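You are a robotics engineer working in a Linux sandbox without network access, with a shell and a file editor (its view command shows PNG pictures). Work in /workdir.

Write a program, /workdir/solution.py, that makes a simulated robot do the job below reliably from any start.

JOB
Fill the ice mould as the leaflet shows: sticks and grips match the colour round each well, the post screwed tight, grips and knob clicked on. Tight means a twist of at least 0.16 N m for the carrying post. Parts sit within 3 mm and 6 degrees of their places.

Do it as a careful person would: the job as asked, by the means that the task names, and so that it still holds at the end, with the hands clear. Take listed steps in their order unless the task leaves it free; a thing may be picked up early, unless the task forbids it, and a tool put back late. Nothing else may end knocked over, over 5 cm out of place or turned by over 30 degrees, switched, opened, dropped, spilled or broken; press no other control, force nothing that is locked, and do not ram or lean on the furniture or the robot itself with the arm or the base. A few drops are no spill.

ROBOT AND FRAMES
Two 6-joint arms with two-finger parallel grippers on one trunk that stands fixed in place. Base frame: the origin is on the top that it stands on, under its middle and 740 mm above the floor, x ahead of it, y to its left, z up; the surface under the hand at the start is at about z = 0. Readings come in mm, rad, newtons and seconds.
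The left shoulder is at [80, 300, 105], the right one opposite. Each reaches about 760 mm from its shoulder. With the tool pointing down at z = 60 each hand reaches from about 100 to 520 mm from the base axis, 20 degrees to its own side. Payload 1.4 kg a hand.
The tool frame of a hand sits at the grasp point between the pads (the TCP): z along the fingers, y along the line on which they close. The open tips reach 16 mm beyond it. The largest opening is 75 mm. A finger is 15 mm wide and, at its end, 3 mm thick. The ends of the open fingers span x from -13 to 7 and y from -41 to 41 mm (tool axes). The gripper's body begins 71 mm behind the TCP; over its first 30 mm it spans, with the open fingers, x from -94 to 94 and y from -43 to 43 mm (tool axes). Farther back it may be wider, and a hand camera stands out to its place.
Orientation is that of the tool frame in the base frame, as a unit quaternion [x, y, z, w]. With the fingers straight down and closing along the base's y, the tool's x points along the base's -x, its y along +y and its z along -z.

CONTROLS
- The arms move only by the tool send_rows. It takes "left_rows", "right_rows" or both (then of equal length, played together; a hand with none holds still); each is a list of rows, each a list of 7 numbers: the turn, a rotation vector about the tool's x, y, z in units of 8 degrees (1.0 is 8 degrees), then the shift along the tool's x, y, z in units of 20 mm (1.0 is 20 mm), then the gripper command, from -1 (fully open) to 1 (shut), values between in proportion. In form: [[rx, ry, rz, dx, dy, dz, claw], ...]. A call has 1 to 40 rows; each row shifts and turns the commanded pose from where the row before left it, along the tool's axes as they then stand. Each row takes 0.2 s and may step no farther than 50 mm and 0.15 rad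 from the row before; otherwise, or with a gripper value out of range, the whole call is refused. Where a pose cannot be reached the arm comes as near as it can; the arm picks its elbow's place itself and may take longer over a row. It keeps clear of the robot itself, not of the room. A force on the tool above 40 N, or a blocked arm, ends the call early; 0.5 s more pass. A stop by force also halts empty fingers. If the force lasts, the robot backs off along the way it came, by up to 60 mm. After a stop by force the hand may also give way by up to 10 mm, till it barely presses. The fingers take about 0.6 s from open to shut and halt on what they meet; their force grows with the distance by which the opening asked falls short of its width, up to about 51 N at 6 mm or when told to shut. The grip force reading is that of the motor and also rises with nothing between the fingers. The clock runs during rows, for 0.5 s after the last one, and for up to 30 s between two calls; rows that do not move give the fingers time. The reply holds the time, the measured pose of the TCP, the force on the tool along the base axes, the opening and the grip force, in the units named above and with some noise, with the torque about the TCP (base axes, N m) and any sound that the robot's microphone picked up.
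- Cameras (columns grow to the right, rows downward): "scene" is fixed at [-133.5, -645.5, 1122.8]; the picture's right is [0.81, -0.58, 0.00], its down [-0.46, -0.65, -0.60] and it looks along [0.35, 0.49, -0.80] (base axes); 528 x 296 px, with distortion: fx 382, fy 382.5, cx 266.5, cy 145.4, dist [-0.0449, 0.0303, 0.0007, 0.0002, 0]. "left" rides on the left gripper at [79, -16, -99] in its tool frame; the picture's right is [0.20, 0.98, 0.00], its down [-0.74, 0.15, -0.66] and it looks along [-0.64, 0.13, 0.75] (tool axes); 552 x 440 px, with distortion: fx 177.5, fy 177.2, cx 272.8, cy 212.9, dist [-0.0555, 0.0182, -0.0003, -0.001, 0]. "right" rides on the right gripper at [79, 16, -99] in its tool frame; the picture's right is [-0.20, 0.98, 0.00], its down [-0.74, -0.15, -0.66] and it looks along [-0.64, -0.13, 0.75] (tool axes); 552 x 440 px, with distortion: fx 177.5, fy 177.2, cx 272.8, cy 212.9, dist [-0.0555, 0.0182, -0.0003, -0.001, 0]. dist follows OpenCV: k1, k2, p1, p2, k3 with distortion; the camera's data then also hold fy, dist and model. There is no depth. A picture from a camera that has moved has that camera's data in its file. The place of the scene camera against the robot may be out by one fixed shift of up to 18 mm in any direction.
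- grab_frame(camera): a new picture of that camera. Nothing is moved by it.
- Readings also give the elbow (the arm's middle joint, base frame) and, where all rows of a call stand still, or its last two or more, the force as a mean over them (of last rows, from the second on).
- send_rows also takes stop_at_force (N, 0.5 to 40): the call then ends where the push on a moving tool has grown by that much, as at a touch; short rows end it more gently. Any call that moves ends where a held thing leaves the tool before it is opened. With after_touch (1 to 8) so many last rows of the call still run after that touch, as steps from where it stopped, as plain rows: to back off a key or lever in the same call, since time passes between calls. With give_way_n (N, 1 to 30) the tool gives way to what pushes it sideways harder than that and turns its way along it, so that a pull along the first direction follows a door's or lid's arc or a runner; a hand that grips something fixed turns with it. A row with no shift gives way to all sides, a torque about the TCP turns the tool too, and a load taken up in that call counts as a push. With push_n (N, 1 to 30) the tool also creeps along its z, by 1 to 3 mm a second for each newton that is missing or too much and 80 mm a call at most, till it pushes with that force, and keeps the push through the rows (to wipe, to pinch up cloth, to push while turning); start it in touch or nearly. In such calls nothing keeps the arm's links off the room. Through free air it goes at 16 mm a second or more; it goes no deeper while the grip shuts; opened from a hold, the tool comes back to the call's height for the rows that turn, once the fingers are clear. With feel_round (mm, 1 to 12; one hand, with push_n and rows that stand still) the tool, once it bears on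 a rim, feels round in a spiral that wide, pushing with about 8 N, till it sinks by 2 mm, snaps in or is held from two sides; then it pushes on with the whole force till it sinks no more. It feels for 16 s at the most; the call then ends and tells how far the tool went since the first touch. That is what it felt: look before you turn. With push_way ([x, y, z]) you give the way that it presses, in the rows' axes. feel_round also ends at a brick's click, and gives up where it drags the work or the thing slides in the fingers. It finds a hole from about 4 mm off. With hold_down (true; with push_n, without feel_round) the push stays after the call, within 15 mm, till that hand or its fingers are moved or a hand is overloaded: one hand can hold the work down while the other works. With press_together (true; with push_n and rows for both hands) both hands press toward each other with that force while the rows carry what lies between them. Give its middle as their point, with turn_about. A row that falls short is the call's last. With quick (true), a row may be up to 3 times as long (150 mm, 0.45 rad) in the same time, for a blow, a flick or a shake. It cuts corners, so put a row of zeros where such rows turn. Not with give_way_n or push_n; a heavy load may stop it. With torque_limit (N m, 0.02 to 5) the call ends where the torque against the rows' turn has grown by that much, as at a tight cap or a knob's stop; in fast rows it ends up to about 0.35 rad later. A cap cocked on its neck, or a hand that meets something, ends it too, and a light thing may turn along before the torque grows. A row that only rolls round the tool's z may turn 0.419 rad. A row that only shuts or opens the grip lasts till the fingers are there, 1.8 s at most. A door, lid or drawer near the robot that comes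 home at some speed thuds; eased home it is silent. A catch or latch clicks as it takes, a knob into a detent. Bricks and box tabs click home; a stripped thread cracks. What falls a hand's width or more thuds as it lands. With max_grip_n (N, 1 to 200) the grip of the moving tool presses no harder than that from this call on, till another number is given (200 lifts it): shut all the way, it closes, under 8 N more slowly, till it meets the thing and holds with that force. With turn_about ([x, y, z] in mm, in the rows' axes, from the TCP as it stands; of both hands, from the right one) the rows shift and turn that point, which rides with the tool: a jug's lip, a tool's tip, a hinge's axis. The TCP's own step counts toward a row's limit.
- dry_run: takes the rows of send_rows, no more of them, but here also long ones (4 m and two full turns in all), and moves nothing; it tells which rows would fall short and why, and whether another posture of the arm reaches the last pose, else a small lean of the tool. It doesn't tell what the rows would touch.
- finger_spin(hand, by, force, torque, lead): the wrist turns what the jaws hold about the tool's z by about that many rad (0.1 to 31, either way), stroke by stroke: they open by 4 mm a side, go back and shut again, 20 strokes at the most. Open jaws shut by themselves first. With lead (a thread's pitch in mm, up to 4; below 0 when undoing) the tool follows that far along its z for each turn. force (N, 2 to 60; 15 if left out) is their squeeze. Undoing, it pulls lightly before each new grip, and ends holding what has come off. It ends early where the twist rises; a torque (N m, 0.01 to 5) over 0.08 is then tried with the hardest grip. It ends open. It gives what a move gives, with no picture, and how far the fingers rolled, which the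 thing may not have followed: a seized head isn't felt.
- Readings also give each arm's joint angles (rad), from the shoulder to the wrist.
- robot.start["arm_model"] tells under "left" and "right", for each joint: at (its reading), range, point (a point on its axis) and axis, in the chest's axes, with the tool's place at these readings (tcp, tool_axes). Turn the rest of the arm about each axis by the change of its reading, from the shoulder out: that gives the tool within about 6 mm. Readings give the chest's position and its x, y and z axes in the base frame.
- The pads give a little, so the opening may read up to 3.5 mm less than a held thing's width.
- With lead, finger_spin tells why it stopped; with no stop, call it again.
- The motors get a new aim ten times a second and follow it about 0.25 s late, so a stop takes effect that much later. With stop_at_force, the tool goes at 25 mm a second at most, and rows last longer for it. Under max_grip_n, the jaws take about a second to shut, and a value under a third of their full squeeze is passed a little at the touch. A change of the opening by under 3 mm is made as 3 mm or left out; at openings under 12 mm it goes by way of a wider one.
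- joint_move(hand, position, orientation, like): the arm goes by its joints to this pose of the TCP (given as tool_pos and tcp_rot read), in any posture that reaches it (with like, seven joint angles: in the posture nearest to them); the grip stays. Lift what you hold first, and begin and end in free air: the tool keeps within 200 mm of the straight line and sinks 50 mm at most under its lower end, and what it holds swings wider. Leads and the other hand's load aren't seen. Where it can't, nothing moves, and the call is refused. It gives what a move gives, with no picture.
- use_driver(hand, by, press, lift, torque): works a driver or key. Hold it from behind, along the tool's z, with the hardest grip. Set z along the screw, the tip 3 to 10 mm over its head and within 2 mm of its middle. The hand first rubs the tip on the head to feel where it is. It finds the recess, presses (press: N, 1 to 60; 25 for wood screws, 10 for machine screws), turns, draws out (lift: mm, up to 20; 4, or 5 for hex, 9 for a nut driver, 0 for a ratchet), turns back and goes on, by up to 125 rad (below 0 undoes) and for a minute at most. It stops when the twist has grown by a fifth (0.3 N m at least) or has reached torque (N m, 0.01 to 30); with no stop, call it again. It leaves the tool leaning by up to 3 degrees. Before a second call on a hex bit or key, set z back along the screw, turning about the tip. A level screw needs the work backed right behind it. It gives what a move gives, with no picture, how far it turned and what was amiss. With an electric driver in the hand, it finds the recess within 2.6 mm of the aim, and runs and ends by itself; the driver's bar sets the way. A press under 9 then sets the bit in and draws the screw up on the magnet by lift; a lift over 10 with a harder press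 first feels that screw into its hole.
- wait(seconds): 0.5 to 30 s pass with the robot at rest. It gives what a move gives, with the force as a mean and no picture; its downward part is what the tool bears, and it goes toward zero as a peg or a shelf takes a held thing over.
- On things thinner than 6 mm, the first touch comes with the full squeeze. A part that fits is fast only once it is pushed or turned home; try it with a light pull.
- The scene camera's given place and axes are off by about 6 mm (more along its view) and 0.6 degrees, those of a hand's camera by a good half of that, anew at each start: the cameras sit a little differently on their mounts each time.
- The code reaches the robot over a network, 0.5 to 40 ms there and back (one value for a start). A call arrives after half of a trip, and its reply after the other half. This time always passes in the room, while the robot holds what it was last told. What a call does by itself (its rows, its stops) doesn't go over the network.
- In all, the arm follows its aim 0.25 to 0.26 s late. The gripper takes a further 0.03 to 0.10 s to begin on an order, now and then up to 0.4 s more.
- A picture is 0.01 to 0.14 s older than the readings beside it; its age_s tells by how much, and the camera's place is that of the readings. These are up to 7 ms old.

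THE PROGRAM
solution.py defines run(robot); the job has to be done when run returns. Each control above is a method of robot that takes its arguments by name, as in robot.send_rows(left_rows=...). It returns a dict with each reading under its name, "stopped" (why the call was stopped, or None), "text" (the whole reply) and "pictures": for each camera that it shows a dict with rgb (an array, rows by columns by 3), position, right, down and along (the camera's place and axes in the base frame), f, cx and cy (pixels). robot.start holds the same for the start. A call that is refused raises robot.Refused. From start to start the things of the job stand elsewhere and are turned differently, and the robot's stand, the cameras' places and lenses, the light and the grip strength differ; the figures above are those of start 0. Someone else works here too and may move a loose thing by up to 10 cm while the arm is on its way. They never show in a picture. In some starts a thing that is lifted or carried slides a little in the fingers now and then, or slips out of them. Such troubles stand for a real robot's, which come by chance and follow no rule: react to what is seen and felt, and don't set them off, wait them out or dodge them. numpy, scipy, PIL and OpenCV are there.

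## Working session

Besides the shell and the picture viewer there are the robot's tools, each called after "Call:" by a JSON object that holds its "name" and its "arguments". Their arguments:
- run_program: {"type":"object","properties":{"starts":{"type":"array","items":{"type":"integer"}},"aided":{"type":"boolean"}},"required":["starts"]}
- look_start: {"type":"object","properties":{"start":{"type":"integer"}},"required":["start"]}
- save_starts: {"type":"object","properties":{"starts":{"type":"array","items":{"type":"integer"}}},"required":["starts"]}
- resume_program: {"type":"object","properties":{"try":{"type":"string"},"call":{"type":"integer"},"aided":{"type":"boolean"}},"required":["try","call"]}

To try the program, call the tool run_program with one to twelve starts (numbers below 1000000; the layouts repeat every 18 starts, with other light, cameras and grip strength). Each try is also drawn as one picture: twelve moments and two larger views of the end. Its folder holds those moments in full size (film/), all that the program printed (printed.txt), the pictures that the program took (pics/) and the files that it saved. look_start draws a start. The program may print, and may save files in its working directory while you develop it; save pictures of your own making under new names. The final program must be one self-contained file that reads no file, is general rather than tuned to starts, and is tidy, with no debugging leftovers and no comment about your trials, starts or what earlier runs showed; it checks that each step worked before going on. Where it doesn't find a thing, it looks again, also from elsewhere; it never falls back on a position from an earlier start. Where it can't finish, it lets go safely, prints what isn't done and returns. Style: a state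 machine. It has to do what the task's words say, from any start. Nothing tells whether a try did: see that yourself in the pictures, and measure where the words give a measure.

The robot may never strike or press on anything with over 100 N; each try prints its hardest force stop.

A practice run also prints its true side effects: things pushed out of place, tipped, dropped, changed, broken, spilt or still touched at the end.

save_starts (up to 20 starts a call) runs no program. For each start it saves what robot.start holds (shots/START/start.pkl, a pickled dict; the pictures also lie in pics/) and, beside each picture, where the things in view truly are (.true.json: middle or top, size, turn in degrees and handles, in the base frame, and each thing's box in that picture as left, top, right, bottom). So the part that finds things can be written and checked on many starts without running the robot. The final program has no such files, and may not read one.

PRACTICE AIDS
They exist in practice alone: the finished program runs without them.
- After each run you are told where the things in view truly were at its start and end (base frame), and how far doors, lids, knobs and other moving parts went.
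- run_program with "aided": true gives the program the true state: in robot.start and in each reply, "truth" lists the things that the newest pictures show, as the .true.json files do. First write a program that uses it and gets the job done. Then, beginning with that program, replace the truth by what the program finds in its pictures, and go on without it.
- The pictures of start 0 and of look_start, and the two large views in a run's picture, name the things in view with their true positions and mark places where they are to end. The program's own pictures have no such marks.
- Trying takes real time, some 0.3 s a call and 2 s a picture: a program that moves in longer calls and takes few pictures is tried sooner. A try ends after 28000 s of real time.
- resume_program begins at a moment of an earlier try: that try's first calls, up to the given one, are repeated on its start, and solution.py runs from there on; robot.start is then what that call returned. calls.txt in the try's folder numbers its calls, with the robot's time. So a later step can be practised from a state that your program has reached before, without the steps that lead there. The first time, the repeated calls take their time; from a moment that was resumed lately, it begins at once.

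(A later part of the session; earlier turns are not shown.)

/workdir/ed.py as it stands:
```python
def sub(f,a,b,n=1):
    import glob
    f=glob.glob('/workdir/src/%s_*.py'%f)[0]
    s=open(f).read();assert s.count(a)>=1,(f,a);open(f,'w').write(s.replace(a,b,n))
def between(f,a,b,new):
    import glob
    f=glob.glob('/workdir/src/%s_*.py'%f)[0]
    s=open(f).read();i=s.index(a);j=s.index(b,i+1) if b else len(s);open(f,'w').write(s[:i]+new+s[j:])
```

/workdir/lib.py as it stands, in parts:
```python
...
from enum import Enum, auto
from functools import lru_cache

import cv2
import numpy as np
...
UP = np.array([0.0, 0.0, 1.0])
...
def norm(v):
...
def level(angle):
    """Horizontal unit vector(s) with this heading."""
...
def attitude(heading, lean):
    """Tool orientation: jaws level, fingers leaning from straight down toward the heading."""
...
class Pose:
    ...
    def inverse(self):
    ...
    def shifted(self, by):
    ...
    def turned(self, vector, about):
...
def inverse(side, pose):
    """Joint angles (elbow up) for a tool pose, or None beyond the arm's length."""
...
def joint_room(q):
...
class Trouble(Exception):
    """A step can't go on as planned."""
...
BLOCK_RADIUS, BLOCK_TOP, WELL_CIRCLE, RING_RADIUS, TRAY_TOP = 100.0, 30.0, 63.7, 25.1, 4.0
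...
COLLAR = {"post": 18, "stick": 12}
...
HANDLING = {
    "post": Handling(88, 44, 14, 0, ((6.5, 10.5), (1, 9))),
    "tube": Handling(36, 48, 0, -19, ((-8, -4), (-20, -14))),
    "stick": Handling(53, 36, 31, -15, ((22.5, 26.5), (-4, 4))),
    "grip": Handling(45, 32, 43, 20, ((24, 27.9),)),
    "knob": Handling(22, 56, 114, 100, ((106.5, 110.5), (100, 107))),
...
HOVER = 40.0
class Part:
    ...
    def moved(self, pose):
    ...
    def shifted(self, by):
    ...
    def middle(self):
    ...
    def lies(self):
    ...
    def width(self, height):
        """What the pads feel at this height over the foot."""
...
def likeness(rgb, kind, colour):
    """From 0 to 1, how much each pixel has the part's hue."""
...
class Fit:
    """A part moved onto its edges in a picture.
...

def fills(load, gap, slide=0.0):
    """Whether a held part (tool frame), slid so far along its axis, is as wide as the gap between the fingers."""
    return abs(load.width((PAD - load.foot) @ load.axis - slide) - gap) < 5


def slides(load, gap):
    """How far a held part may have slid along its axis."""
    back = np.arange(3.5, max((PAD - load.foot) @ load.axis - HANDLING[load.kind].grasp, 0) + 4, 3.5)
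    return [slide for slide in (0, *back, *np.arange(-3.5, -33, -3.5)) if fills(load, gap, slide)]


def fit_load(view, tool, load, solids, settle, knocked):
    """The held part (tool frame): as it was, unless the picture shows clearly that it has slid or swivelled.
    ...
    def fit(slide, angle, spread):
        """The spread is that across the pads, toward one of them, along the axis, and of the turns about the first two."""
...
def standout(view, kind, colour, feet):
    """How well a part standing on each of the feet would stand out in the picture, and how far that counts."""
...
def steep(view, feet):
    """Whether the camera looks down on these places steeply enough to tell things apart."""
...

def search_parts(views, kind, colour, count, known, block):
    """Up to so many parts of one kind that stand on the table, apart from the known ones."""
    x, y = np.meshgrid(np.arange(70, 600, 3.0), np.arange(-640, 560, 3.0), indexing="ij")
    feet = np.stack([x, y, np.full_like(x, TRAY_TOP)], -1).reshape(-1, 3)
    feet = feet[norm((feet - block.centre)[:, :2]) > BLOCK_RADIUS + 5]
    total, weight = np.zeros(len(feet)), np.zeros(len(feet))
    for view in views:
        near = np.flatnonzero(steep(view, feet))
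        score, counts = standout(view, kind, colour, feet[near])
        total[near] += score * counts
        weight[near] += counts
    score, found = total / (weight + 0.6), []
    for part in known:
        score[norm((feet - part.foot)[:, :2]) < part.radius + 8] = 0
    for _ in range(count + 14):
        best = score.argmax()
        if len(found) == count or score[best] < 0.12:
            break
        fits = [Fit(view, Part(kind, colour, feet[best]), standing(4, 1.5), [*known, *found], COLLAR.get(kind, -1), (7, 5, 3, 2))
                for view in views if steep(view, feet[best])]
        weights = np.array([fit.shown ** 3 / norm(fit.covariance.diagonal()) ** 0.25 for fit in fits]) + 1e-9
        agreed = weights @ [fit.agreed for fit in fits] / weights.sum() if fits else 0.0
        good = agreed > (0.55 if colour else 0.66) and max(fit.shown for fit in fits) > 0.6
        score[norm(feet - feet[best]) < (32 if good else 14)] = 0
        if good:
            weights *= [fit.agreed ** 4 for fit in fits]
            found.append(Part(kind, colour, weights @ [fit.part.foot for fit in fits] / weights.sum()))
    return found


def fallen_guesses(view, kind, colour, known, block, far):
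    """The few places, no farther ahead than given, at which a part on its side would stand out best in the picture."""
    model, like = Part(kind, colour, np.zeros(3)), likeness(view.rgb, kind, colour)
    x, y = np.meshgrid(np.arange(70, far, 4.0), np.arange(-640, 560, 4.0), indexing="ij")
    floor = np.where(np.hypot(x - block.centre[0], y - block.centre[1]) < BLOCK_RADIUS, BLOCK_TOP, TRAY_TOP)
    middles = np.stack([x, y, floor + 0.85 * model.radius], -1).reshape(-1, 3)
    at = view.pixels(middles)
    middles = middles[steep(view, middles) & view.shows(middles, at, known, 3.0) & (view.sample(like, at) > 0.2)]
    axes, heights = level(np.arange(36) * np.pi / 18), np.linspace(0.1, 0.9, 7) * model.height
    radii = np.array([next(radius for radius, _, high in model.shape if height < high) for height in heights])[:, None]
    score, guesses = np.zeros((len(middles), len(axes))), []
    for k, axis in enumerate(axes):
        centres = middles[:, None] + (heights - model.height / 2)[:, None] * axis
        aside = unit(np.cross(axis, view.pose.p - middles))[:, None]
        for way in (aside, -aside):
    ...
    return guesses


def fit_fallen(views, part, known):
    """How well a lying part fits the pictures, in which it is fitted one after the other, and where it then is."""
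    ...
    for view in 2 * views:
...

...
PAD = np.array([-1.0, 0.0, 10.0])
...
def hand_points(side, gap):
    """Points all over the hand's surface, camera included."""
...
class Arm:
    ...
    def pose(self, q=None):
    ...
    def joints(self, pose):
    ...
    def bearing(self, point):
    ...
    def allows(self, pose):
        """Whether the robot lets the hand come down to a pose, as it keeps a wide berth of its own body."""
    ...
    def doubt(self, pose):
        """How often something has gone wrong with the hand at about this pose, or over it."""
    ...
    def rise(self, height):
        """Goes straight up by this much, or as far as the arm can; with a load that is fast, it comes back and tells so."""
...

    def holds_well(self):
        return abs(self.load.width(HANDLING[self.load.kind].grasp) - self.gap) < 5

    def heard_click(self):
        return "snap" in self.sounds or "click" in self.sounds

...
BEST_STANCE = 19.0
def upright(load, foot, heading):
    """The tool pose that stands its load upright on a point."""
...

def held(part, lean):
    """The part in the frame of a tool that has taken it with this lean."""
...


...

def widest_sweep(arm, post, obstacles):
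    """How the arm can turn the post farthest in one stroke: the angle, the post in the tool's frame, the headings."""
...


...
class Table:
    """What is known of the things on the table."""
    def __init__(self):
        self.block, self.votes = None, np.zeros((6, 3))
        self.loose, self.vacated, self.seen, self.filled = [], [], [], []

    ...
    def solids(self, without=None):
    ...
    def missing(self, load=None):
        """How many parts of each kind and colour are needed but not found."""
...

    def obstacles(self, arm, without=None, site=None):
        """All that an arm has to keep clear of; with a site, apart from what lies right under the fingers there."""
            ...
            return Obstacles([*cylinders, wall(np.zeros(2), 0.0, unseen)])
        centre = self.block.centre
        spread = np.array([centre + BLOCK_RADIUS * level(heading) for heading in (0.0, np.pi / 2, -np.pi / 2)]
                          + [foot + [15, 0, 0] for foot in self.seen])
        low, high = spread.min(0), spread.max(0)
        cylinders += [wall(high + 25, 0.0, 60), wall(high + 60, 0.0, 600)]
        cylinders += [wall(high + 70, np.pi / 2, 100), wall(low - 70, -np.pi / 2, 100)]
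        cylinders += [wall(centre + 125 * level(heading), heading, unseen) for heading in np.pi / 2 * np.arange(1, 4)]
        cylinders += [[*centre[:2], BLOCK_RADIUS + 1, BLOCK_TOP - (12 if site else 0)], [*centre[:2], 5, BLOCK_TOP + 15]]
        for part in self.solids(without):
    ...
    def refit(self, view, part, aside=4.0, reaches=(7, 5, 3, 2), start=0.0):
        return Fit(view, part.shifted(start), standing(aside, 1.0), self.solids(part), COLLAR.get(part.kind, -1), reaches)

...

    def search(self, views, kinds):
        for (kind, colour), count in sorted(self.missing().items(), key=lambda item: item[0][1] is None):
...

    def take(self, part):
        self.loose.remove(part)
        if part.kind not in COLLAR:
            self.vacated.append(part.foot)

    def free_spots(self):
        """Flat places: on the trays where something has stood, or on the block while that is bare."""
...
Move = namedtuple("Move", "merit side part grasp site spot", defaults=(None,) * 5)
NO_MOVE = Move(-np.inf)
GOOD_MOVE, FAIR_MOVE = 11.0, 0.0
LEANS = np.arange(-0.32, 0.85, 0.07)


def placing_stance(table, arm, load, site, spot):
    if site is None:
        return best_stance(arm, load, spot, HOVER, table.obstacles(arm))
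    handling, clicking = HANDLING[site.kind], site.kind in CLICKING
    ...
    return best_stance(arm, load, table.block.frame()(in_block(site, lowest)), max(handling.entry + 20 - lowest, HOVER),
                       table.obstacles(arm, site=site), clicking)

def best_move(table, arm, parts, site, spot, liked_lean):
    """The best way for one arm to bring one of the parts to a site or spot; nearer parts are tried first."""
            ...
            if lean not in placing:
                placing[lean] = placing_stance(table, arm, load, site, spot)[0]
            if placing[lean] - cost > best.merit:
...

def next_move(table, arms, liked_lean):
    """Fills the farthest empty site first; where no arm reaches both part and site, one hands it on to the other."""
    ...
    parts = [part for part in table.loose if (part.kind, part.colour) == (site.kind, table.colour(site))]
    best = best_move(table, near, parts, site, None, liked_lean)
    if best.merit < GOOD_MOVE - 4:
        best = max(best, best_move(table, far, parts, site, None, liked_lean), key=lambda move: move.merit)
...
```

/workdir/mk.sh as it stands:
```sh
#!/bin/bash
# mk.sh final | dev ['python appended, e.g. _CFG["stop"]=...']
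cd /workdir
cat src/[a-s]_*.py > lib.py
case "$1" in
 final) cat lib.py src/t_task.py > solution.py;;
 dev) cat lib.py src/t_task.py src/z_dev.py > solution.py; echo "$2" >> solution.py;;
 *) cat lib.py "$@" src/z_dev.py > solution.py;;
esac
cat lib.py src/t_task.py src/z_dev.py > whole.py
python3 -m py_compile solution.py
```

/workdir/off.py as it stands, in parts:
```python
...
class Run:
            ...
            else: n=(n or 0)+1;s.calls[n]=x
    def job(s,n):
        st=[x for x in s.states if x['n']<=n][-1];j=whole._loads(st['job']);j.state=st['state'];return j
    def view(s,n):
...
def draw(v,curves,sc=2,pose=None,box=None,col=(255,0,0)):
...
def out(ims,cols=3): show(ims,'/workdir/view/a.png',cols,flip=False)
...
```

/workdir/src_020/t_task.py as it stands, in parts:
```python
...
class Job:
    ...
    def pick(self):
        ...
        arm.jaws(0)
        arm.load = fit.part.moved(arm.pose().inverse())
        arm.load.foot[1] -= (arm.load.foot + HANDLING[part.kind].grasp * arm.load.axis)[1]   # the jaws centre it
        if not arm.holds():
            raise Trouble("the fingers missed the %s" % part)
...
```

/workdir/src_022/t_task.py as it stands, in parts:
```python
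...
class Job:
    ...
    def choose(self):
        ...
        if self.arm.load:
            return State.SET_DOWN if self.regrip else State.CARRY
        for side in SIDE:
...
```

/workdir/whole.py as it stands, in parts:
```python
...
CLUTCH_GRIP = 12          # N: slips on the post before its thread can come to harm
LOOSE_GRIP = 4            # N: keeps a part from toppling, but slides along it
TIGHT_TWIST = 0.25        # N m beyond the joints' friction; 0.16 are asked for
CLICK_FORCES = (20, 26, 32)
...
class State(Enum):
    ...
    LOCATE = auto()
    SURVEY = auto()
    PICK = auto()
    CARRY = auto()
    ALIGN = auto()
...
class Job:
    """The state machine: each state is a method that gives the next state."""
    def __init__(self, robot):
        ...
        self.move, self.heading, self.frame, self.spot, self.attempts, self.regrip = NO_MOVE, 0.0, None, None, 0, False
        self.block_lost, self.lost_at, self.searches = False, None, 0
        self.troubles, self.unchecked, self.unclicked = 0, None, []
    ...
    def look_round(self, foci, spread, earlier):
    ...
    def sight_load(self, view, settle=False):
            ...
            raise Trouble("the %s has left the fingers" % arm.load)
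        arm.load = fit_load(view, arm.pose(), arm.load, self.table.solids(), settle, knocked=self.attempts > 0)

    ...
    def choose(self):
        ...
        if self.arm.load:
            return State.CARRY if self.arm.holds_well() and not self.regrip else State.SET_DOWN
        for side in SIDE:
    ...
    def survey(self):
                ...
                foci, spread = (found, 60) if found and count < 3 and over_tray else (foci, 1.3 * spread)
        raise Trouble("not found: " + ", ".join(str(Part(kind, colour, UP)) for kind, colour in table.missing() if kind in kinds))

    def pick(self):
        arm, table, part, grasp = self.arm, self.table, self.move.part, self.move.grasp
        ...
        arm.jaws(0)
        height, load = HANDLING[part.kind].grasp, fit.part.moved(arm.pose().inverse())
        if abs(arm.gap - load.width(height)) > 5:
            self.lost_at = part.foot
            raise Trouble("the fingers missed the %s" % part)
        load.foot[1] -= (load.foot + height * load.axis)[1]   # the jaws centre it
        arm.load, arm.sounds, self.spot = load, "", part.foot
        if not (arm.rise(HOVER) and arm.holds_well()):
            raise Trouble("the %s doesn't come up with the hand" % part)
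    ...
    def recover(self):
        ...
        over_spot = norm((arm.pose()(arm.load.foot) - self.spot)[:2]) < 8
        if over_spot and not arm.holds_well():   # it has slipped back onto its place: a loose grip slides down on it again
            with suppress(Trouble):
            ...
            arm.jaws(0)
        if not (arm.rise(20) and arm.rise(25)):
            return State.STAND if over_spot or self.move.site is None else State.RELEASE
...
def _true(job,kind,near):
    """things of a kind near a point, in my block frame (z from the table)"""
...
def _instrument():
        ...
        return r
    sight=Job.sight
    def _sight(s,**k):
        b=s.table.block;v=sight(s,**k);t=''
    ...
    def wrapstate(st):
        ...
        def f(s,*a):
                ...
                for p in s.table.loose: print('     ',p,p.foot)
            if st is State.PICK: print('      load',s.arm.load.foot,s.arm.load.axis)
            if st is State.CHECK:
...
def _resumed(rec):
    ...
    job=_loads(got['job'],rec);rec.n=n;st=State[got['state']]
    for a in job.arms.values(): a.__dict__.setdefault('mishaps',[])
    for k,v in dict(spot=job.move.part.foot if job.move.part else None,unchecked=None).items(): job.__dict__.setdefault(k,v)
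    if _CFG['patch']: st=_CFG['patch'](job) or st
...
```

```bash
cd /workdir && python3 - <<'E'
from ed import *
# ---- parts
sub('c','''def fit_fallen(views, part, known):''','''def search_fallen(views, kind, colour, known, block, far):
    """How well a part on its side fits the pictures at its best place, and the part there."""
    return max((fit_fallen(views[k:] + views[:k], guess, known) for k, view in enumerate(views)
                for guess in fallen_guesses(view, kind, colour, known, block, far)), key=lambda found: found[0], default=(0.0, None))


def fit_fallen(views, part, known):''')
sub('c','''def fills(load, gap, slide=0.0):
    """Whether a held part (tool frame), slid so far along its axis, is as wide as the gap between the fingers."""
    return abs(load.width((PAD - load.foot) @ load.axis - slide) - gap) < 5
''','''def held_at(load):
    """How far from the foot of a held part (tool frame) the pads are."""
    return (PAD - load.foot) @ load.axis


def fills(load, gap, slide=0.0):
    """Whether a held part, slid so far along its axis, is as wide as the gap between the fingers."""
    return abs(load.width(held_at(load) - slide) - gap) < 5
''')
sub('c','''max((PAD - load.foot) @ load.axis - HANDLING''','''max(held_at(load) - HANDLING''')
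# ---- arm
between('e','    def holds_well(self):','    def heard_click','')
# ---- plan
between('f','def held(part, lean):','def widest_sweep','''def held(part, lean, share=1.0):
    """The part in the frame of a tool that has taken it with this lean, at a share of the usual height."""
    axis = attitude(0.0, lean).T @ UP
    return Part(part.kind, part.colour, PAD - share * HANDLING[part.kind].grasp * axis, axis)


def stance_merit(arm, pose, opening, rise, obstacles, pressing, to_beat):
    """How good a pose is for the hand to come down to; minus infinity if it won't do or doesn't beat a merit."""
    q = arm.joints(pose)
    if joint_room(q) < 0.035:
        return -np.inf
    lead = arm.lead(q, -30.0) if pressing else np.zeros(6)
    room = min(joint_room(q), joint_room(q + lead), joint_room(arm.joints(pose.shifted(rise * UP))))
    merit = 24 * min(room, 0.25) + 150 * min(room - 0.09, 0) - 10 * norm(lead[3:]) - 5 * arm.doubt(pose)
    if room < 0.035 or merit + 13 <= to_beat:
        return -np.inf
    clearance = obstacles.clearance(pose(hand_points(arm.side, opening)))
    sight = obstacles.clearance(pose(np.linspace(PAD, arm.mount.p, 16)[4:]))
    merit += min(clearance, 13) + 2 * min(clearance - 6, 0) + 0.25 * np.clip(sight - 5, -12, 0)
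    return merit if clearance > 1.5 and merit > to_beat and arm.allows(pose) else -np.inf


def best_stance(arm, load, foot, rise, obstacles, pressing=False):
    """The merit of the best heading at which the hand can stand a load on a point from above, and that heading."""
    best = (-np.inf, None)
    for turn in sorted(np.arange(-2.3, 2.31, 0.115), key=abs):
        heading, cost = arm.bearing(foot) + turn, 1.2 * abs(turn)
        if best[0] >= BEST_STANCE - cost:
            break
        merit = stance_merit(arm, upright(load, foot, heading), HANDLING[load.kind].opening, rise, obstacles, pressing, best[0] + cost)
        if merit - cost > best[0]:
            best = (merit - cost, heading)
    return best


''')
# ---- table
sub('g','''        spread = np.array([centre + BLOCK_RADIUS * level(heading) for heading in (0.0, np.pi / 2, -np.pi / 2)]
                          + [foot + [15, 0, 0] for foot in self.seen])
        low, high = spread.min(0), spread.max(0)
''','''''')
sub('g','''        centre = self.block.centre
''','''        centre, (low, high) = self.block.centre, self.bounds()
''')
sub('g','''    def obstacles(self''','''    def bounds(self):
        """Two corners of the area that the block and the parts take up."""
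        spread = np.array([self.block.centre + BLOCK_RADIUS * level(heading) for heading in (0.0, np.pi / 2, -np.pi / 2)]
                          + [foot + [15, 0, 0] for foot in self.seen])
        return spread.min(0), spread.max(0)

    def obstacles(self''')
sub('g','''self.solids(part), COLLAR.get(part.kind, -1), reaches)''','''self.solids(part), sunk, reaches)''')
sub('g','''        return Fit(view, part.shifted(start)''','''        sunk = -1 if part.lies() else COLLAR.get(part.kind, -1)
        return Fit(view, part.shifted(start)''')
sub('g','''        if part.kind not in COLLAR:''','''        if part.kind not in COLLAR and not part.lies():''')
sub('g','''    def take(self, part):''','''    def search_fallen(self, views):
        return max((search_fallen(views, kind, colour, self.solids(), self.block, self.bounds()[1][0] + 25)
                    for kind, colour in self.missing()), key=lambda found: found[0])

    def take(self, part):''')
sub('g','''def next_move(table''','''def righting_move(table, arms, part):
    """The best way to take a lying part with such a lean that a turn of the hand stands it on a free spot."""
    best, heading = NO_MOVE, np.arctan2(part.axis[1], part.axis[0])
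    toppling = np.arccos(part.axis[2]) * level(heading + np.pi / 2)
    for arm in arms.values():
        obstacles = table.obstacles(arm, without=part)
        for share, lean in product((1.0, 0.72, 0.55), RIGHTING_LEANS):
            load = held(part, lean, share)
            grasp = upright(load, part.foot, heading + np.pi * (lean < 0)).turned(toppling, part.foot)
            merit = stance_merit(arm, grasp.shifted(7 * UP), HANDLING[part.kind].opening, HOVER, obstacles, False, best.merit)
            for spot in table.free_spots():
                if merit > best.merit:
                    move = Move(min(merit, best_stance(arm, load, spot, HOVER, obstacles)[0]), arm.side, part, grasp, None, spot)
                    best = move if move.merit > best.merit else best
    if best.side is None:
        raise Trouble("no arm can stand the fallen %s up" % part)
    return best


def next_move(table''')
sub('g','''LEANS = np.arange(-0.32, 0.85, 0.07)
''','''LEANS = np.arange(-0.32, 0.85, 0.07)
RIGHTING_LEANS = np.outer(np.arange(0.7, 1.55, 0.1), [1, -1]).ravel()
''')
sub('g','''    best = best_move(table, near, parts, site, None, liked_lean)
''','''    if all(part.lies() for part in parts):
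        return righting_move(table, arms, parts[0])
    parts = [part for part in parts if not part.lies()]
    best = best_move(table, near, parts, site, None, liked_lean)
''')
sub('a','''from functools import lru_cache
''','''from functools import lru_cache
from itertools import product
''')
# ---- task
sub('t','''LOOSE_GRIP = 4            # N: keeps a part from toppling, but slides along it
''','')
sub('t','''    SURVEY = auto()
''','''    SURVEY = auto()
    FIND_FALLEN = auto()
''')
sub('t','''self.lost_at, self.searches = False, None, 0''','''self.lost_at, self.searches, self.views = False, None, 0, []''')
sub('t','''        arm.load = fit_load(view''','''        self.regrip |= not fills(arm.load, arm.gap)
        arm.load = fit_load(view''')
sub('t','''State.CARRY if self.arm.holds_well() and not self.regrip else State.SET_DOWN''','''State.SET_DOWN if self.regrip else State.CARRY''')
between('t','''        raise Trouble("not found: "''','    def pick(self)','''        self.views = views
        return State.FIND_FALLEN

    def find_fallen(self):
        """Searches the survey's pictures for a missing part that lies on its side, and makes sure of it from close by."""
        table, views = self.table, []
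        agreed, part = table.search_fallen(self.views)
        if agreed > 0.45:
            for _ in range(3):
                views.append(self.look_round([part.middle()], 25, views))
            agreed, part = table.search_fallen(views)
        if agreed < 0.52:
            raise Trouble("not found: " + ", ".join(str(Part(kind, colour, UP)) for kind, colour in table.missing()))
        table.loose.append(part)
        self.searches = 0
        return State.CHOOSE

''')
sub('t','''        height, load = HANDLING[part.kind].grasp, fit.part.moved(arm.pose().inverse())
        if abs(arm.gap - load.width(height)) > 5:
''','''        load = fit.part.moved(arm.pose().inverse())
        if not fills(load, arm.gap):
''')
sub('t','''(load.foot + height * load.axis)[1]''','''(load.foot + held_at(load) * load.axis)[1]''')
sub('t','''        if not (arm.rise(HOVER) and arm.holds_well()):''','''        if not (arm.rise(HOVER) and fills(load, arm.gap)):''')
between('t','''        if over_spot and not arm.holds_well()''','''        if not (arm.rise(20)''','''        if over_spot and not fills(arm.load, arm.gap):   # it has slipped on the way up, and is too weakly held to be carried
            return State.STAND
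''')
sub('z',"dict(spot=job.move.part.foot if job.move.part else None,unchecked=None)","dict(spot=job.move.part.foot if job.move.part else None,unchecked=None,views=[])")
sub('z',"            if st is State.PICK: print(","            if st is State.FIND_FALLEN: p=s.table.loose[-1];print('      fallen',p,p.middle(),p.axis,_true(s,p.kind,p.foot))\n            if st is State.PICK: print(")
sub('z',"    sight=Job.sight\n","    sf=Table.search_fallen\n    def _sf(s,v): r=sf(s,v);print('      search_fallen %.2f'%r[0],r[1] and (str(r[1]),r[1].middle(),r[1].axis));return r\n    Table.search_fallen=_sf\n    sight=Job.sight\n")
E
grep -n "holds_well" src/*.py; ./mk.sh dev '_CFG["stop"]=lambda j,s:j.robot.t>400 or j.troubles>5 or s is State.SCREW;_CFG["resume"]=("022_start44",71)'
```

```text
(no output)
```

Call:
{"name": "resume_program", "arguments": {"try": "022_start44", "call": 71, "aided": true}}

```text
start 44: the program ran to its end; ended at 234 s after 82 calls; force stops 0; side effects: none; picture: runs/031_start44/film.png
truly, at the start (base frame, mm): freezer block middle [393.0, -128.0, 22.0], turned -89.0 degrees; mould tube middle [262.0, 185.0, 29.0], turned -90.0 degrees; cucumber stick middle [397.0, 35.0, 34.0], turned -90.0 degrees; carrot stick middle [397.0, 185.0, 34.0], turned -90.0 degrees; mould tube middle [262.0, 35.0, 29.0], turned -90.0 degrees; beetroot stick middle [457.0, 110.0, 34.0], turned -90.0 degrees; mould tube middle [322.0, 185.0, 29.0], turned -90.0 degrees; cucumber stick middle [457.0, 185.0, 34.0], turned -90.0 degrees; mould tube middle [322.0, 110.0, 29.0], turned -90.0 degrees; carrot stick middle [457.0, 35.0, 34.0], turned -90.0 degrees; mould tube middle [322.0, 35.0, 29.0], turned -90.0 degrees; beetroot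 stick middle [397.0, 110.0, 34.0], turned -90.0 degrees; carrying post middle [442.0, -358.0, 61.0], turned -86.0 degrees; carrying knob middle [448.0, -453.0, 20.0], turned -86.0 degrees; green grip middle [325.0, -416.0, 29.0], turned -86.0 degrees; orange grip middle [271.0, -495.0, 29.0], turned -86.0 degrees
truly, at the end (base frame, mm): freezer block middle [393.0, -128.0, 22.0], turned -89.0 degrees; mould tube middle [262.0, 185.0, 29.0], turned -90.0 degrees; cucumber stick middle [397.0, 35.0, 34.0], turned -90.0 degrees; mould tube middle [262.0, 110.0, 29.0], turned -90.0 degrees; carrot stick middle [397.0, 185.0, 34.0], turned -90.0 degrees; beetroot stick middle [457.0, 110.0, 34.0], turned -90.0 degrees; mould tube middle [322.0, 185.0, 29.0], turned -90.0 degrees; cucumber stick middle [457.0, 185.0, 34.0], turned -90.0 degrees; mould tube middle [322.0, 110.0, 29.0], turned -90.0 degrees; carrot stick middle [457.0, 35.0, 34.0], turned -90.0 degrees; mould tube middle [322.0, 35.0, 29.0], turned -90.0 degrees; beetroot stick middle [397.0, 110.0, 34.0], turned -90.0 degrees; carrying post middle [393.0, -128.0, 90.0], turned 48.0 degrees; carrying knob middle [448.0, -453.0, 20.0], turned -86.0 degrees; green grip middle [325.0, -416.0, 29.0], turned -86.0 degrees; orange grip middle [271.0, -495.0, 29.0], turned -86.0 degrees
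PICK: the post isn't where it was
real 237 s, cpu 27 s, 153 calls, sim 234 s
```

```bash
cd /workdir && head -70 runs/031_start44/log.txt | grep -v "^      [a-z]* *\(stick\|tube\|grip\|knob\)" | cut -c1-170
```

```text
#71 t=0 RECOVER 
#71 t=0 STAND 
      #72 follow* err [ 0.1  -0.44  4.59] rot 1 F [ 4.8 -0.9  4.6] T [ 0.01  0.19 -0.01] gap 9.9
      #73 jaws (44,) gap 43.9 moved [0.11 0.49 0.09] F [0.6 0.  0.3] T [0.02 0.02 0.01]
      #74 follow* err [ 1.52 -0.34  2.11] rot 3 F [-8.6  1.6 -6. ] T [ 0.   -0.11  0.01] gap 43.9
#74 t=111 PICK right post at [ 449.49 -364.43    5.55] -> Site(kind='post', well=None) merit 16 lean 14
      fit[pick] post shown 1.00 agreed 0.16 moved [ 0.47 -1.07 -0.45]
PICK: the post isn't where it was
#77 t=114 RECOVER 
      #78 follow* err [ 1.79 -0.38  0.42] rot 2 F [-11.8   2.5  -6.9] T [ 0.02 -0.13 -0.06] gap 43.9
      #79 jaws (44,) gap 43.9 moved [-0.35  0.09 -0.02] F [-10.1   1.6  -7.5] T [ 0.   -0.1  -0.04]
#79 t=117 SURVEY 
#94 t=138 FIND_FALLEN 
      search_fallen 0.70 ('post', array([ 395.7 , -338.04,   21.24]), array([-0.88,  0.46, -0.14]))
      search_fallen 0.69 ('post', array([ 393.09, -337.15,   24.94]), array([-0.88,  0.46, -0.13]))
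      fallen post [ 393.09 -337.15   24.94] [-0.88  0.46 -0.13] (array([ 390.62, -335.29,    2.  ]), 97, 'carrying post')
#106 t=163 PICK right post at [ 443.11 -363.5    32.2 ] -> [ 381.83 -109.86   30.  ] merit 17 lean 51
      fit[pick] post shown 1.00 agreed 0.78 moved [-2.86  0.02  1.85]
      fit[pick] post shown 0.92 agreed 0.75 moved [-1.08 -0.18 -0.19]
      #112 jaws (0,) gap 19.0 moved [ 0.06 -0.06 -0.1 ] F [ 0.4 -0.7  4.3] T [0.1  0.22 0.06]
      #113 follow* err [1.89 1.01 3.06] rot 15 F [ 0.5 -0.3 -5.9] T [ 0.03 -0.12  0.02] gap 19.0
      load moved along 0.0 across -0.1 y 0.5 pivot -0.0
      load [-36.55   0.69  42.26] [ 0.72 -0.   -0.7 ]
#114 t=178 CARRY 
#114 t=178 SET_DOWN 
#118 t=188 STAND 
      #119 follow* err [-0.94 -1.39 -0.81] rot 10 F [0.2 0.2 1.8] T [-0.1   0.12  0.02] gap 19.0
      #120 follow* err [-0.69 -1.19 -1.12] rot 9 F [-0.2  0.4  2.3] T [-0.03  0.2   0.02] gap 19.0
      #121 follow* err [-0.53 -1.12  3.3 ] rot 7 F [-0.4  1.5  5.2] T [-0.03  0.22  0.  ] gap 19.0
      #122 follow* err [ 0.85 -1.71  7.84] rot 21 F [-0.8  0.9  5.3] T [0.01 0.27 0.03] gap 19.0
      #123 jaws (44,) gap 43.9 moved [-0.02  0.32 -4.39] F [-0.7  0.   2.8] T [-0.08  0.11  0.  ]
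      #124 follow* err [ 1.44 -1.63  1.42] rot 3 F [-0.6  0.8 -3.8] T [ 0.13 -0.12  0.01] gap 43.9
#126 t=203 PICK left post at [ 382.2  -114.53   30.  ] -> Site(kind='post', well=None) merit 13 lean 34
      fit[pick] post shown 1.00 agreed 0.90 moved [0.44 4.15 0.07]
      fit[pick] post shown 1.00 agreed 0.79 moved [-0.79  0.84  0.28]
      #132 jaws (0,) gap 26.9 moved [-0.04  0.44 -0.93] F [  8.2 -11.1   4.5] T [0.12 0.07 0.08]
      #133 follow* err [ 0.62 -0.7   4.05] rot 15 F [-7.7  9.4 -6.5] T [-0.1  -0.08 -0.04] gap 26.9
      load moved along -0.8 across 2.7 y 0.5 pivot -0.0
      load [47.8   0.51 84.92] [-0.56  0.   -0.83]
#134 t=214 CARRY 
#136 t=217 ALIGN 
      #137 sight dblock [ 1.18 -0.34  0.83] tilt [-0. -1.] offset [ 0.48 -1.18 35.64] true-seen [ 0.15  0.31 -2.47] tilt 1
      #138 follow err [ 0.39 -0.56  4.74] rot 7 F [ 10.8 -12.3   6.2] T [0.04 0.22 0.02] gap 26.9
      #139 sight dblock [-0.49  0.86  0.78] tilt [ 3. -1.] offset [ 1.48 -1.34 24.81] true-seen [ 0.29 -0.09 -2.58] tilt 0
      #141 sight dblock [0.1  0.17 0.57] tilt [ 2. -3.] offset [ 1.73  0.75 22.22] true-seen [ 0.08  0.24 -2.78] tilt 1
      #143 sight dblock [ 0.18 -0.14  0.78] tilt [ 1. -1.] offset [-0.69 -1.92 20.66] true-seen [ 0.52 -0.63 -1.43] tilt 1
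      #144 follow err [ 0.55 -1.56  4.58] rot 9 F [ 7.3 -7.1  2.8] T [0.02 0.21 0.01] gap 26.9
      #145 sight dblock [-0.17 -0.1   0.31] tilt [ 3. -2.] offset [ 2.05 -1.25 25.12] true-seen [ 0.75  0.13 -2.42] tilt 1
#145 t=224 LOWER 
      #146 follow* err [-0.59  0.5   7.04] rot 11 F [  9.3 -10.4   5.5] T [ 0.18  0.09 -0.02] gap 26.9
      #147 sight dblock [-0.21  0.08  0.33] tilt [ 2. -0.] offset [ 0.4  -0.21 13.61] true-seen [-0.29  0.38 -1.93] tilt 1
```

```bash
cd /workdir && python3 - <<'E'
from ed import *
sub('g','''def placing_stance(table, arm, load, site, spot):
    if site is None:
        return best_stance(arm, load, spot, HOVER, table.obstacles(arm))''','''def placing_stance(table, arm, load, site, spot, part=None):
    """The best stance for bringing a load to a site or spot; the part is that load while it still stands on the table."""
    obstacles = table.obstacles(arm, without=part, site=site)
    if site is None:
        return best_stance(arm, load, spot, HOVER, obstacles)''')
sub('g','''                       table.obstacles(arm, site=site), clicking)''','''                       obstacles, clicking)''')
sub('g','''placing_stance(table, arm, load, site, spot)[0]''','''placing_stance(table, arm, load, site, spot, part)[0]''')
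E
cat > lg.sh <<'E'
#!/bin/bash
# lg.sh RUN [lines]: condensed log
grep -v "^      [a-z]* *\(stick\|tube\|grip\|knob\) \[\|follow\|sight dblock" runs/$1*/log.txt | sed 's/array//g; s/  */ /g' | cut -c1-150 | head -${2:-60}
E
chmod +x lg.sh; ./mk.sh dev '_CFG["stop"]=lambda j,s:j.robot.t>400 or j.troubles>6 or s is State.SCREW;_CFG["resume"]=("028_start44",78)'
```

```text
(no output)
```

Call:
{"name": "resume_program", "arguments": {"try": "028_start44", "call": 78}}

```text
start 44: the program ran to its end; ended at 300 s after 96 calls; force stops 0; side effects: none; picture: runs/032_start44/film.png
truly, at the start (base frame, mm): freezer block middle [393.0, -128.0, 22.0], turned -89.0 degrees; mould tube middle [262.0, 185.0, 29.0], turned -90.0 degrees; cucumber stick middle [397.0, 35.0, 34.0], turned -90.0 degrees; carrot stick middle [397.0, 185.0, 34.0], turned -90.0 degrees; mould tube middle [262.0, 35.0, 29.0], turned -90.0 degrees; beetroot stick middle [457.0, 110.0, 34.0], turned -90.0 degrees; mould tube middle [322.0, 185.0, 29.0], turned -90.0 degrees; cucumber stick middle [457.0, 185.0, 34.0], turned -90.0 degrees; mould tube middle [322.0, 110.0, 29.0], turned -90.0 degrees; carrot stick middle [457.0, 35.0, 34.0], turned -90.0 degrees; mould tube middle [322.0, 35.0, 29.0], turned -90.0 degrees; beetroot stick middle [397.0, 110.0, 34.0], turned -90.0 degrees; carrying post middle [442.0, -358.0, 61.0], turned -86.0 degrees; carrying knob middle [448.0, -453.0, 20.0], turned -86.0 degrees; green grip middle [325.0, -416.0, 29.0], turned -86.0 degrees; orange grip middle [271.0, -495.0, 29.0], turned -86.0 degrees
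truly, at the end (base frame, mm): freezer block middle [393.0, -128.0, 22.0], turned -89.0 degrees; mould tube middle [262.0, 185.0, 29.0], turned -90.0 degrees; cucumber stick middle [397.0, 35.0, 34.0], turned -90.0 degrees; mould tube middle [262.0, 110.0, 29.0], turned -90.0 degrees; carrot stick middle [397.0, 185.0, 34.0], turned -90.0 degrees; beetroot stick middle [457.0, 110.0, 34.0], turned -90.0 degrees; mould tube middle [322.0, 185.0, 29.0], turned -90.0 degrees; cucumber stick middle [457.0, 185.0, 34.0], turned -90.0 degrees; mould tube middle [322.0, 110.0, 29.0], turned -90.0 degrees; mould tube middle [322.0, 35.0, 29.0], turned -90.0 degrees; beetroot stick middle [397.0, 110.0, 34.0], turned -90.0 degrees; carrying knob middle [448.0, -453.0, 20.0], turned -86.0 degrees; green grip middle [325.0, -416.0, 29.0], turned -86.0 degrees; orange grip middle [271.0, -495.0, 29.0], turned -86.0 degrees; purple grip middle [260.0, -345.0, 29.0], turned -86.0 degrees; green grip middle [266.0, -420.0, 29.0], turned -86.0 degrees
FIND_FALLEN: not found: post
FIND_FALLEN: not found: post
FIND_FALLEN: not found: post
FIND_FALLEN: not found: post
FIND_FALLEN: not found: post
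real 332 s, cpu 65 s, 174 calls, sim 300 s
```

```bash
cd /workdir && ./lg.sh 032; ./mk.sh dev '_CFG["stop"]=lambda j,s:j.robot.t>400 or j.troubles>6 or s is State.SCREW;_CFG["resume"]=("029_start44",93)'
```

```text
#78 t=0 SURVEY 
#93 t=138 FIND_FALLEN 
 search_fallen 0.41 ('post', ([420.21, -20.82, 3.42]), ([ 0.98, 0.06, -0.21]))
FIND_FALLEN: not found: post
#93 t=138 RECOVER 
 #95 jaws (40,) gap 40.1 moved [-0.2 -0.12 0.2 ] F [-3.2 -1.3 -5. ] T [ 0.14 -0.1 -0.04]
#95 t=153 SURVEY 
#110 t=176 FIND_FALLEN 
 search_fallen 0.42 ('post', ([ 132.1 , -343.51, 11.74]), ([-0.36, -0.92, -0.16]))
FIND_FALLEN: not found: post
#110 t=176 RECOVER 
 #112 jaws (40,) gap 40.1 moved [-0.12 0.01 -0.02] F [-1.6 0.9 -4.7] T [-0.07 -0.13 -0.01]
#112 t=185 SURVEY 
#129 t=215 FIND_FALLEN 
 search_fallen 0.48 ('post', ([353.41, 472.94, 26.51]), ([0.02, 0.99, 0.12]))
 search_fallen 0.51 ('post', ([348.09, 512.62, 7.1 ]), ([-0. , 1. , 0.05]))
FIND_FALLEN: not found: post
#138 t=233 RECOVER 
 #140 jaws (75.0,) gap 75.1 moved [-0.19 -0.19 0.09] F [-3.9 -2.3 -6.5] T [ 0.09 -0.09 -0.01]
#140 t=242 SURVEY 
#157 t=268 FIND_FALLEN 
 search_fallen 0.38 ('post', ([ 350.45, -209.02, 28.79]), ([ 0.92, -0.39, 0.03]))
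FIND_FALLEN: not found: post
#157 t=268 RECOVER 
 #159 jaws (40,) gap 40.1 moved [-0.27 0.1 -0.02] F [-8.3 3.4 -7.3] T [-0.03 -0.12 -0.01]
#159 t=278 SURVEY 
#174 t=300 FIND_FALLEN 
 search_fallen 0.34 ('post', ([ 421.79, -220.57, 37.41]), ([-0.79, -0.6 , 0.15]))
FIND_FALLEN: not found: post
#174 t=300 RECOVER 
```

Call:
{"name": "resume_program", "arguments": {"try": "029_start44", "call": 93}}

```text
start 44: the program ran to its end; ended at 255 s after 76 calls; force stops 0; side effects: none; picture: runs/033_start44/film.png
truly, at the start (base frame, mm): freezer block middle [393.0, -128.0, 22.0], turned -89.0 degrees; mould tube middle [262.0, 185.0, 29.0], turned -90.0 degrees; cucumber stick middle [397.0, 35.0, 34.0], turned -90.0 degrees; carrot stick middle [397.0, 185.0, 34.0], turned -90.0 degrees; mould tube middle [262.0, 35.0, 29.0], turned -90.0 degrees; beetroot stick middle [457.0, 110.0, 34.0], turned -90.0 degrees; mould tube middle [322.0, 185.0, 29.0], turned -90.0 degrees; cucumber stick middle [457.0, 185.0, 34.0], turned -90.0 degrees; mould tube middle [322.0, 110.0, 29.0], turned -90.0 degrees; carrot stick middle [457.0, 35.0, 34.0], turned -90.0 degrees; mould tube middle [322.0, 35.0, 29.0], turned -90.0 degrees; beetroot stick middle [397.0, 110.0, 34.0], turned -90.0 degrees; carrying post middle [442.0, -358.0, 61.0], turned -86.0 degrees; carrying knob middle [448.0, -453.0, 20.0], turned -86.0 degrees; green grip middle [325.0, -416.0, 29.0], turned -86.0 degrees; orange grip middle [271.0, -495.0, 29.0], turned -86.0 degrees
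truly, at the end (base frame, mm): freezer block middle [393.0, -128.0, 22.0], turned -89.0 degrees; mould tube middle [262.0, 185.0, 29.0], turned -90.0 degrees; cucumber stick middle [397.0, 35.0, 34.0], turned -90.0 degrees; mould tube middle [262.0, 110.0, 29.0], turned -90.0 degrees; carrot stick middle [397.0, 185.0, 34.0], turned -90.0 degrees; beetroot stick middle [457.0, 110.0, 34.0], turned -90.0 degrees; mould tube middle [322.0, 185.0, 29.0], turned -90.0 degrees; cucumber stick middle [457.0, 185.0, 34.0], turned -90.0 degrees; mould tube middle [322.0, 110.0, 29.0], turned -90.0 degrees; carrot stick middle [457.0, 35.0, 34.0], turned -90.0 degrees; mould tube middle [322.0, 35.0, 29.0], turned -90.0 degrees; beetroot stick middle [397.0, 110.0, 34.0], turned -90.0 degrees; carrying post middle [393.0, -128.0, 90.0], turned 168.0 degrees; carrying knob middle [448.0, -453.0, 20.0], turned -86.0 degrees; green grip middle [325.0, -416.0, 29.0], turned -86.0 degrees; orange grip middle [271.0, -495.0, 29.0], turned -86.0 degrees
ALIGN: the post has slid in the fingers
real 230 s, cpu 25 s, 169 calls, sim 255 s
```

```bash
cd /workdir && ./lg.sh 033
```

```text
#93 t=0 SURVEY 
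 fit[review] orange stick shown 1.00 agreed 0.46 moved [ 0.18 -1.99 0.17]
#108 t=159 FIND_FALLEN 
 search_fallen 0.76 ('post', ([262.88, -53.14, 11.07]), ([-0.84, -0.54, 0.03]))
 search_fallen 0.71 ('post', ([262.62, -51.85, 11.07]), ([-0.85, -0.53, 0.04]))
 fallen post [262.62 -51.85 11.07] [-0.85 -0.53 0.04] None
#117 t=184 PICK left post at [310.83 -21.52 8.9 ] -> [ 406.83 -109.43 30. ] merit 15 lean 2
 fit[pick] post shown 1.00 agreed 0.90 moved [-1.7 0.96 -0.81]
 fit[pick] post shown 1.00 agreed 0.80 moved [-0.33 -0.02 0.13]
 #123 jaws (0,) gap 26.9 moved [-0.05 -0.24 -0.28] F [0. 3. 5.2] T [ 0.07 0.05 -0.02]
 load moved along 0.2 across -2.5 y 0.3 pivot 0.0
 load [86.01 0.38 14.55] [-1. -0. -0.07]
#125 t=199 CARRY 
#125 t=199 SET_DOWN 
#129 t=210 STAND 
 #133 jaws (44,) gap 43.9 moved [-0.37 -0.44 0.27] F [-0.3 0. -0.3] T [ 0.03 -0.01 0. ]
#136 t=222 PICK right post at [ 409.81 -112.96 30. ] -> Site(kind='post', well=None) merit 19 lean 30
 fit[pick] post shown 1.00 agreed 0.37 moved [-1.68 -0.91 -0.77]
 fit[pick] post shown 1.00 agreed 0.74 moved [-0.29 0.22 -0.85]
 #142 jaws (0,) gap 26.9 moved [-0.74 0.11 -1.07] F [5.3 3.4 2.1] T [-0.06 0.08 -0.08]
 load moved along 0.6 across -1.4 y 0.2 pivot 0.0
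 load [43.67 0.04 87.16] [-0.5 0. -0.87]
#144 t=233 CARRY 
#146 t=235 ALIGN 
#151 t=238 LOWER 
#154 t=241 ALIGN 
 load moved along 0.2 across -4.6 y -0.3 pivot 3.0
ALIGN: the post has slid in the fingers
#155 t=241 RECOVER 
#158 t=244 CARRY 
#160 t=247 ALIGN 
#163 t=249 LOWER 
#166 t=252 RELEASE 
 #167 send_rows: None ["right hand out of reach, approached as far as the arm can: row 1 (row 1: the arm can't take that pose from this posture; short
 #167 jaws (44,) gap 43.9 moved [-0.38 -0.3 -0.03] F [ 0.4 -0.1 -0.3] T [-0.01 -0.01 -0.03]
#168 t=255 CHECK 
 fit[check] post shown 1.00 agreed 0.86 moved [1.33 0.12 2.36]
#169 t=255 SCREW 
```

```bash
cd /workdir && cat > v7.py <<'E'
from off import *
R=Run(sys.argv[1]);ims=[]
for n in map(int,sys.argv[2].split(',')):
    v=R.view(n);im=draw(v,[],0.7)[70:].copy();cv2.putText(im,'%d'%n,(3,14),0,.5,(255,0,0));ims.append(im)
out(ims,3)
E
python3 v7.py 032_start44 81,84,87,90,93,132
```

```text
(no output)
```

View /workdir/view/a.png

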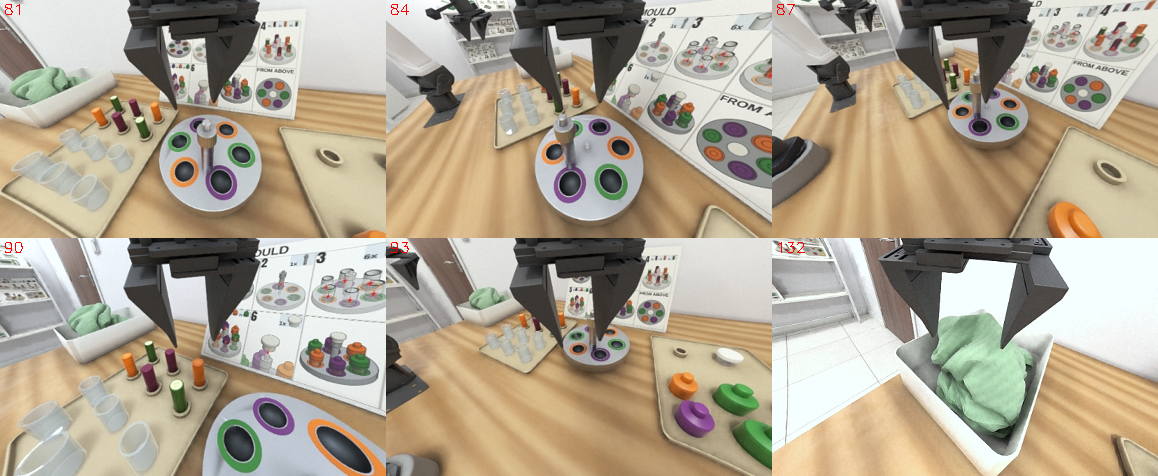

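```bash
cd /workdir && python3 - <<'E'
from ed import *
sub('c','''def search_parts(views, kind, colour, count, known, block):
    """Up to so many parts of one kind that stand on the table, apart from the known ones."""
    x, y = np.meshgrid(np.arange(70, 600, 3.0), np.arange(-640, 560, 3.0), indexing="ij")
    feet = np.stack([x, y, np.full_like(x, TRAY_TOP)], -1).reshape(-1, 3)
    feet = feet[norm((feet - block.centre)[:, :2]) > BLOCK_RADIUS + 5]
''','''def search_parts(views, kind, colour, count, known, feet):
    """Up to so many parts of one kind that stand on any of these places, apart from the known ones."""
''')
sub('c','''def fallen_guesses(view, kind, colour, known, block, far):
    """The few places, no farther ahead than given, at which a part on its side would stand out best in the picture."""
    model, like = Part(kind, colour, np.zeros(3)), likeness(view.rgb, kind, colour)
    x, y = np.meshgrid(np.arange(70, far, 4.0), np.arange(-640, 560, 4.0), indexing="ij")
    floor = np.where(np.hypot(x - block.centre[0], y - block.centre[1]) < BLOCK_RADIUS, BLOCK_TOP, TRAY_TOP)
    middles = np.stack([x, y, floor + 0.85 * model.radius], -1).reshape(-1, 3)
''','''def fallen_guesses(view, kind, colour, known, places):
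    """The few ways of lying on one of these places in which a part would stand out best in the picture."""
    model, like = Part(kind, colour, np.zeros(3)), likeness(view.rgb, kind, colour)
    middles = places + 0.85 * model.radius * UP
''')
sub('c','def search_fallen(views, kind, colour, known, block, far):','def search_fallen(views, kind, colour, known, places):')
sub('c','fallen_guesses(view, kind, colour, known, block, far)), key','fallen_guesses(view, kind, colour, known, places)), key')
between('g','    def search(self, views, kinds):','    def take(self','''    def places(self, step):
        """A grid over the table, and over the block once a part may have got there."""
        x, y = np.meshgrid(np.arange(70, 600, step), np.arange(-640, 560, step), indexing="ij")
        places = np.stack([x, y, np.full_like(x, TRAY_TOP)], -1).reshape(-1, 3)
        on_block = norm((places - self.block.centre)[:, :2]) < BLOCK_RADIUS + 5
        places[on_block, 2] = BLOCK_TOP
        return places if self.begun else places[~on_block]

    def search(self, views, kinds):
        for (kind, colour), count in sorted(self.missing().items(), key=lambda item: item[0][1] is None):
            if kind in kinds:
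                found = search_parts(views, kind, colour, count, self.solids(), self.places(3.0))
                self.loose += found
                self.seen += [part.foot for part in found]

    def search_fallen(self, views):
        places, (low, high) = self.places(4.0), self.bounds()
        places = places[(places[:, 0] < high[0] + 25) & (places[:, 1] > low[1] - 70) & (places[:, 1] < high[1] + 70)]
        return max((search_fallen(views, kind, colour, self.solids(), places) for kind, colour in self.missing()),
                   key=lambda found: found[0])

''')
sub('g','''        self.loose.remove(part)
        if part.kind''','''        self.loose.remove(part)
        self.begun = True
        if part.kind''')
sub('g','''        self.block, self.votes = None, np.zeros((6, 3))''','''        self.block, self.votes, self.begun = None, np.zeros((6, 3)), False''')
sub('g','''        cylinders += [[*centre[:2], BLOCK_RADIUS + 1, BLOCK_TOP - (12 if site else 0)], [*centre[:2], 5, BLOCK_TOP + 15]]''',
'''        top = BLOCK_TOP + (unseen if self.begun else 0) - (12 if site else 0)
        cylinders += [[*centre[:2], BLOCK_RADIUS + 1, top], [*centre[:2], 5, BLOCK_TOP + 15]]''')
sub('z',"    for a in job.arms.values(): a.__dict__","    job.table.__dict__.setdefault('begun',True)\n    for a in job.arms.values(): a.__dict__")
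E
sed -i 's/^    def job(s,n):$/    def job(s,n):/; s/j.state=st\[.state.\];return j/j.state=st["state"];j.table.__dict__.setdefault("begun",True);[a.__dict__.setdefault("mishaps",[]) for a in j.arms.values()];return j/' off.py
./mk.sh dev; cat > q_st.py <<'E'
from off import *
R=Run('032_start44');j=R.job(78);V=[R.view(n) for n in (81,84,87,90,93)]
for k in (2,3,5):
    print(k,[p.foot for p in search_parts(V[:k],'post',None,1,j.table.solids(),j.table.places(3.))])
feet=j.table.places(3.)
for v in V:
    near=feet[steep(v,feet)];s,c=standout(v,'post',None,near);b=(s*c).argmax();on=near[:,2]>10;b2=(s*c*on).argmax();print(near[b],s[b].round(2),near[b2],s[b2].round(2))
E
python3 q_st.py
```

```text
2 [array([ 354.45, -139.49,   30.2 ])]
3 [array([ 354.37, -139.5 ,   30.05])]
5 [array([ 354.32, -139.51,   30.03])]
[ 346. -187.   30.] 0.85 [ 346. -187.   30.] 0.85
[ 403. -190.   30.] 0.75 [ 403. -190.   30.] 0.75
[ 355. -217.   30.] 0.77 [ 355. -217.   30.] 0.77
[364. -67.  30.] 0.73 [364. -67.  30.] 0.73
[ 292. -130.   30.] 0.69 [ 292. -130.   30.] 0.69
```

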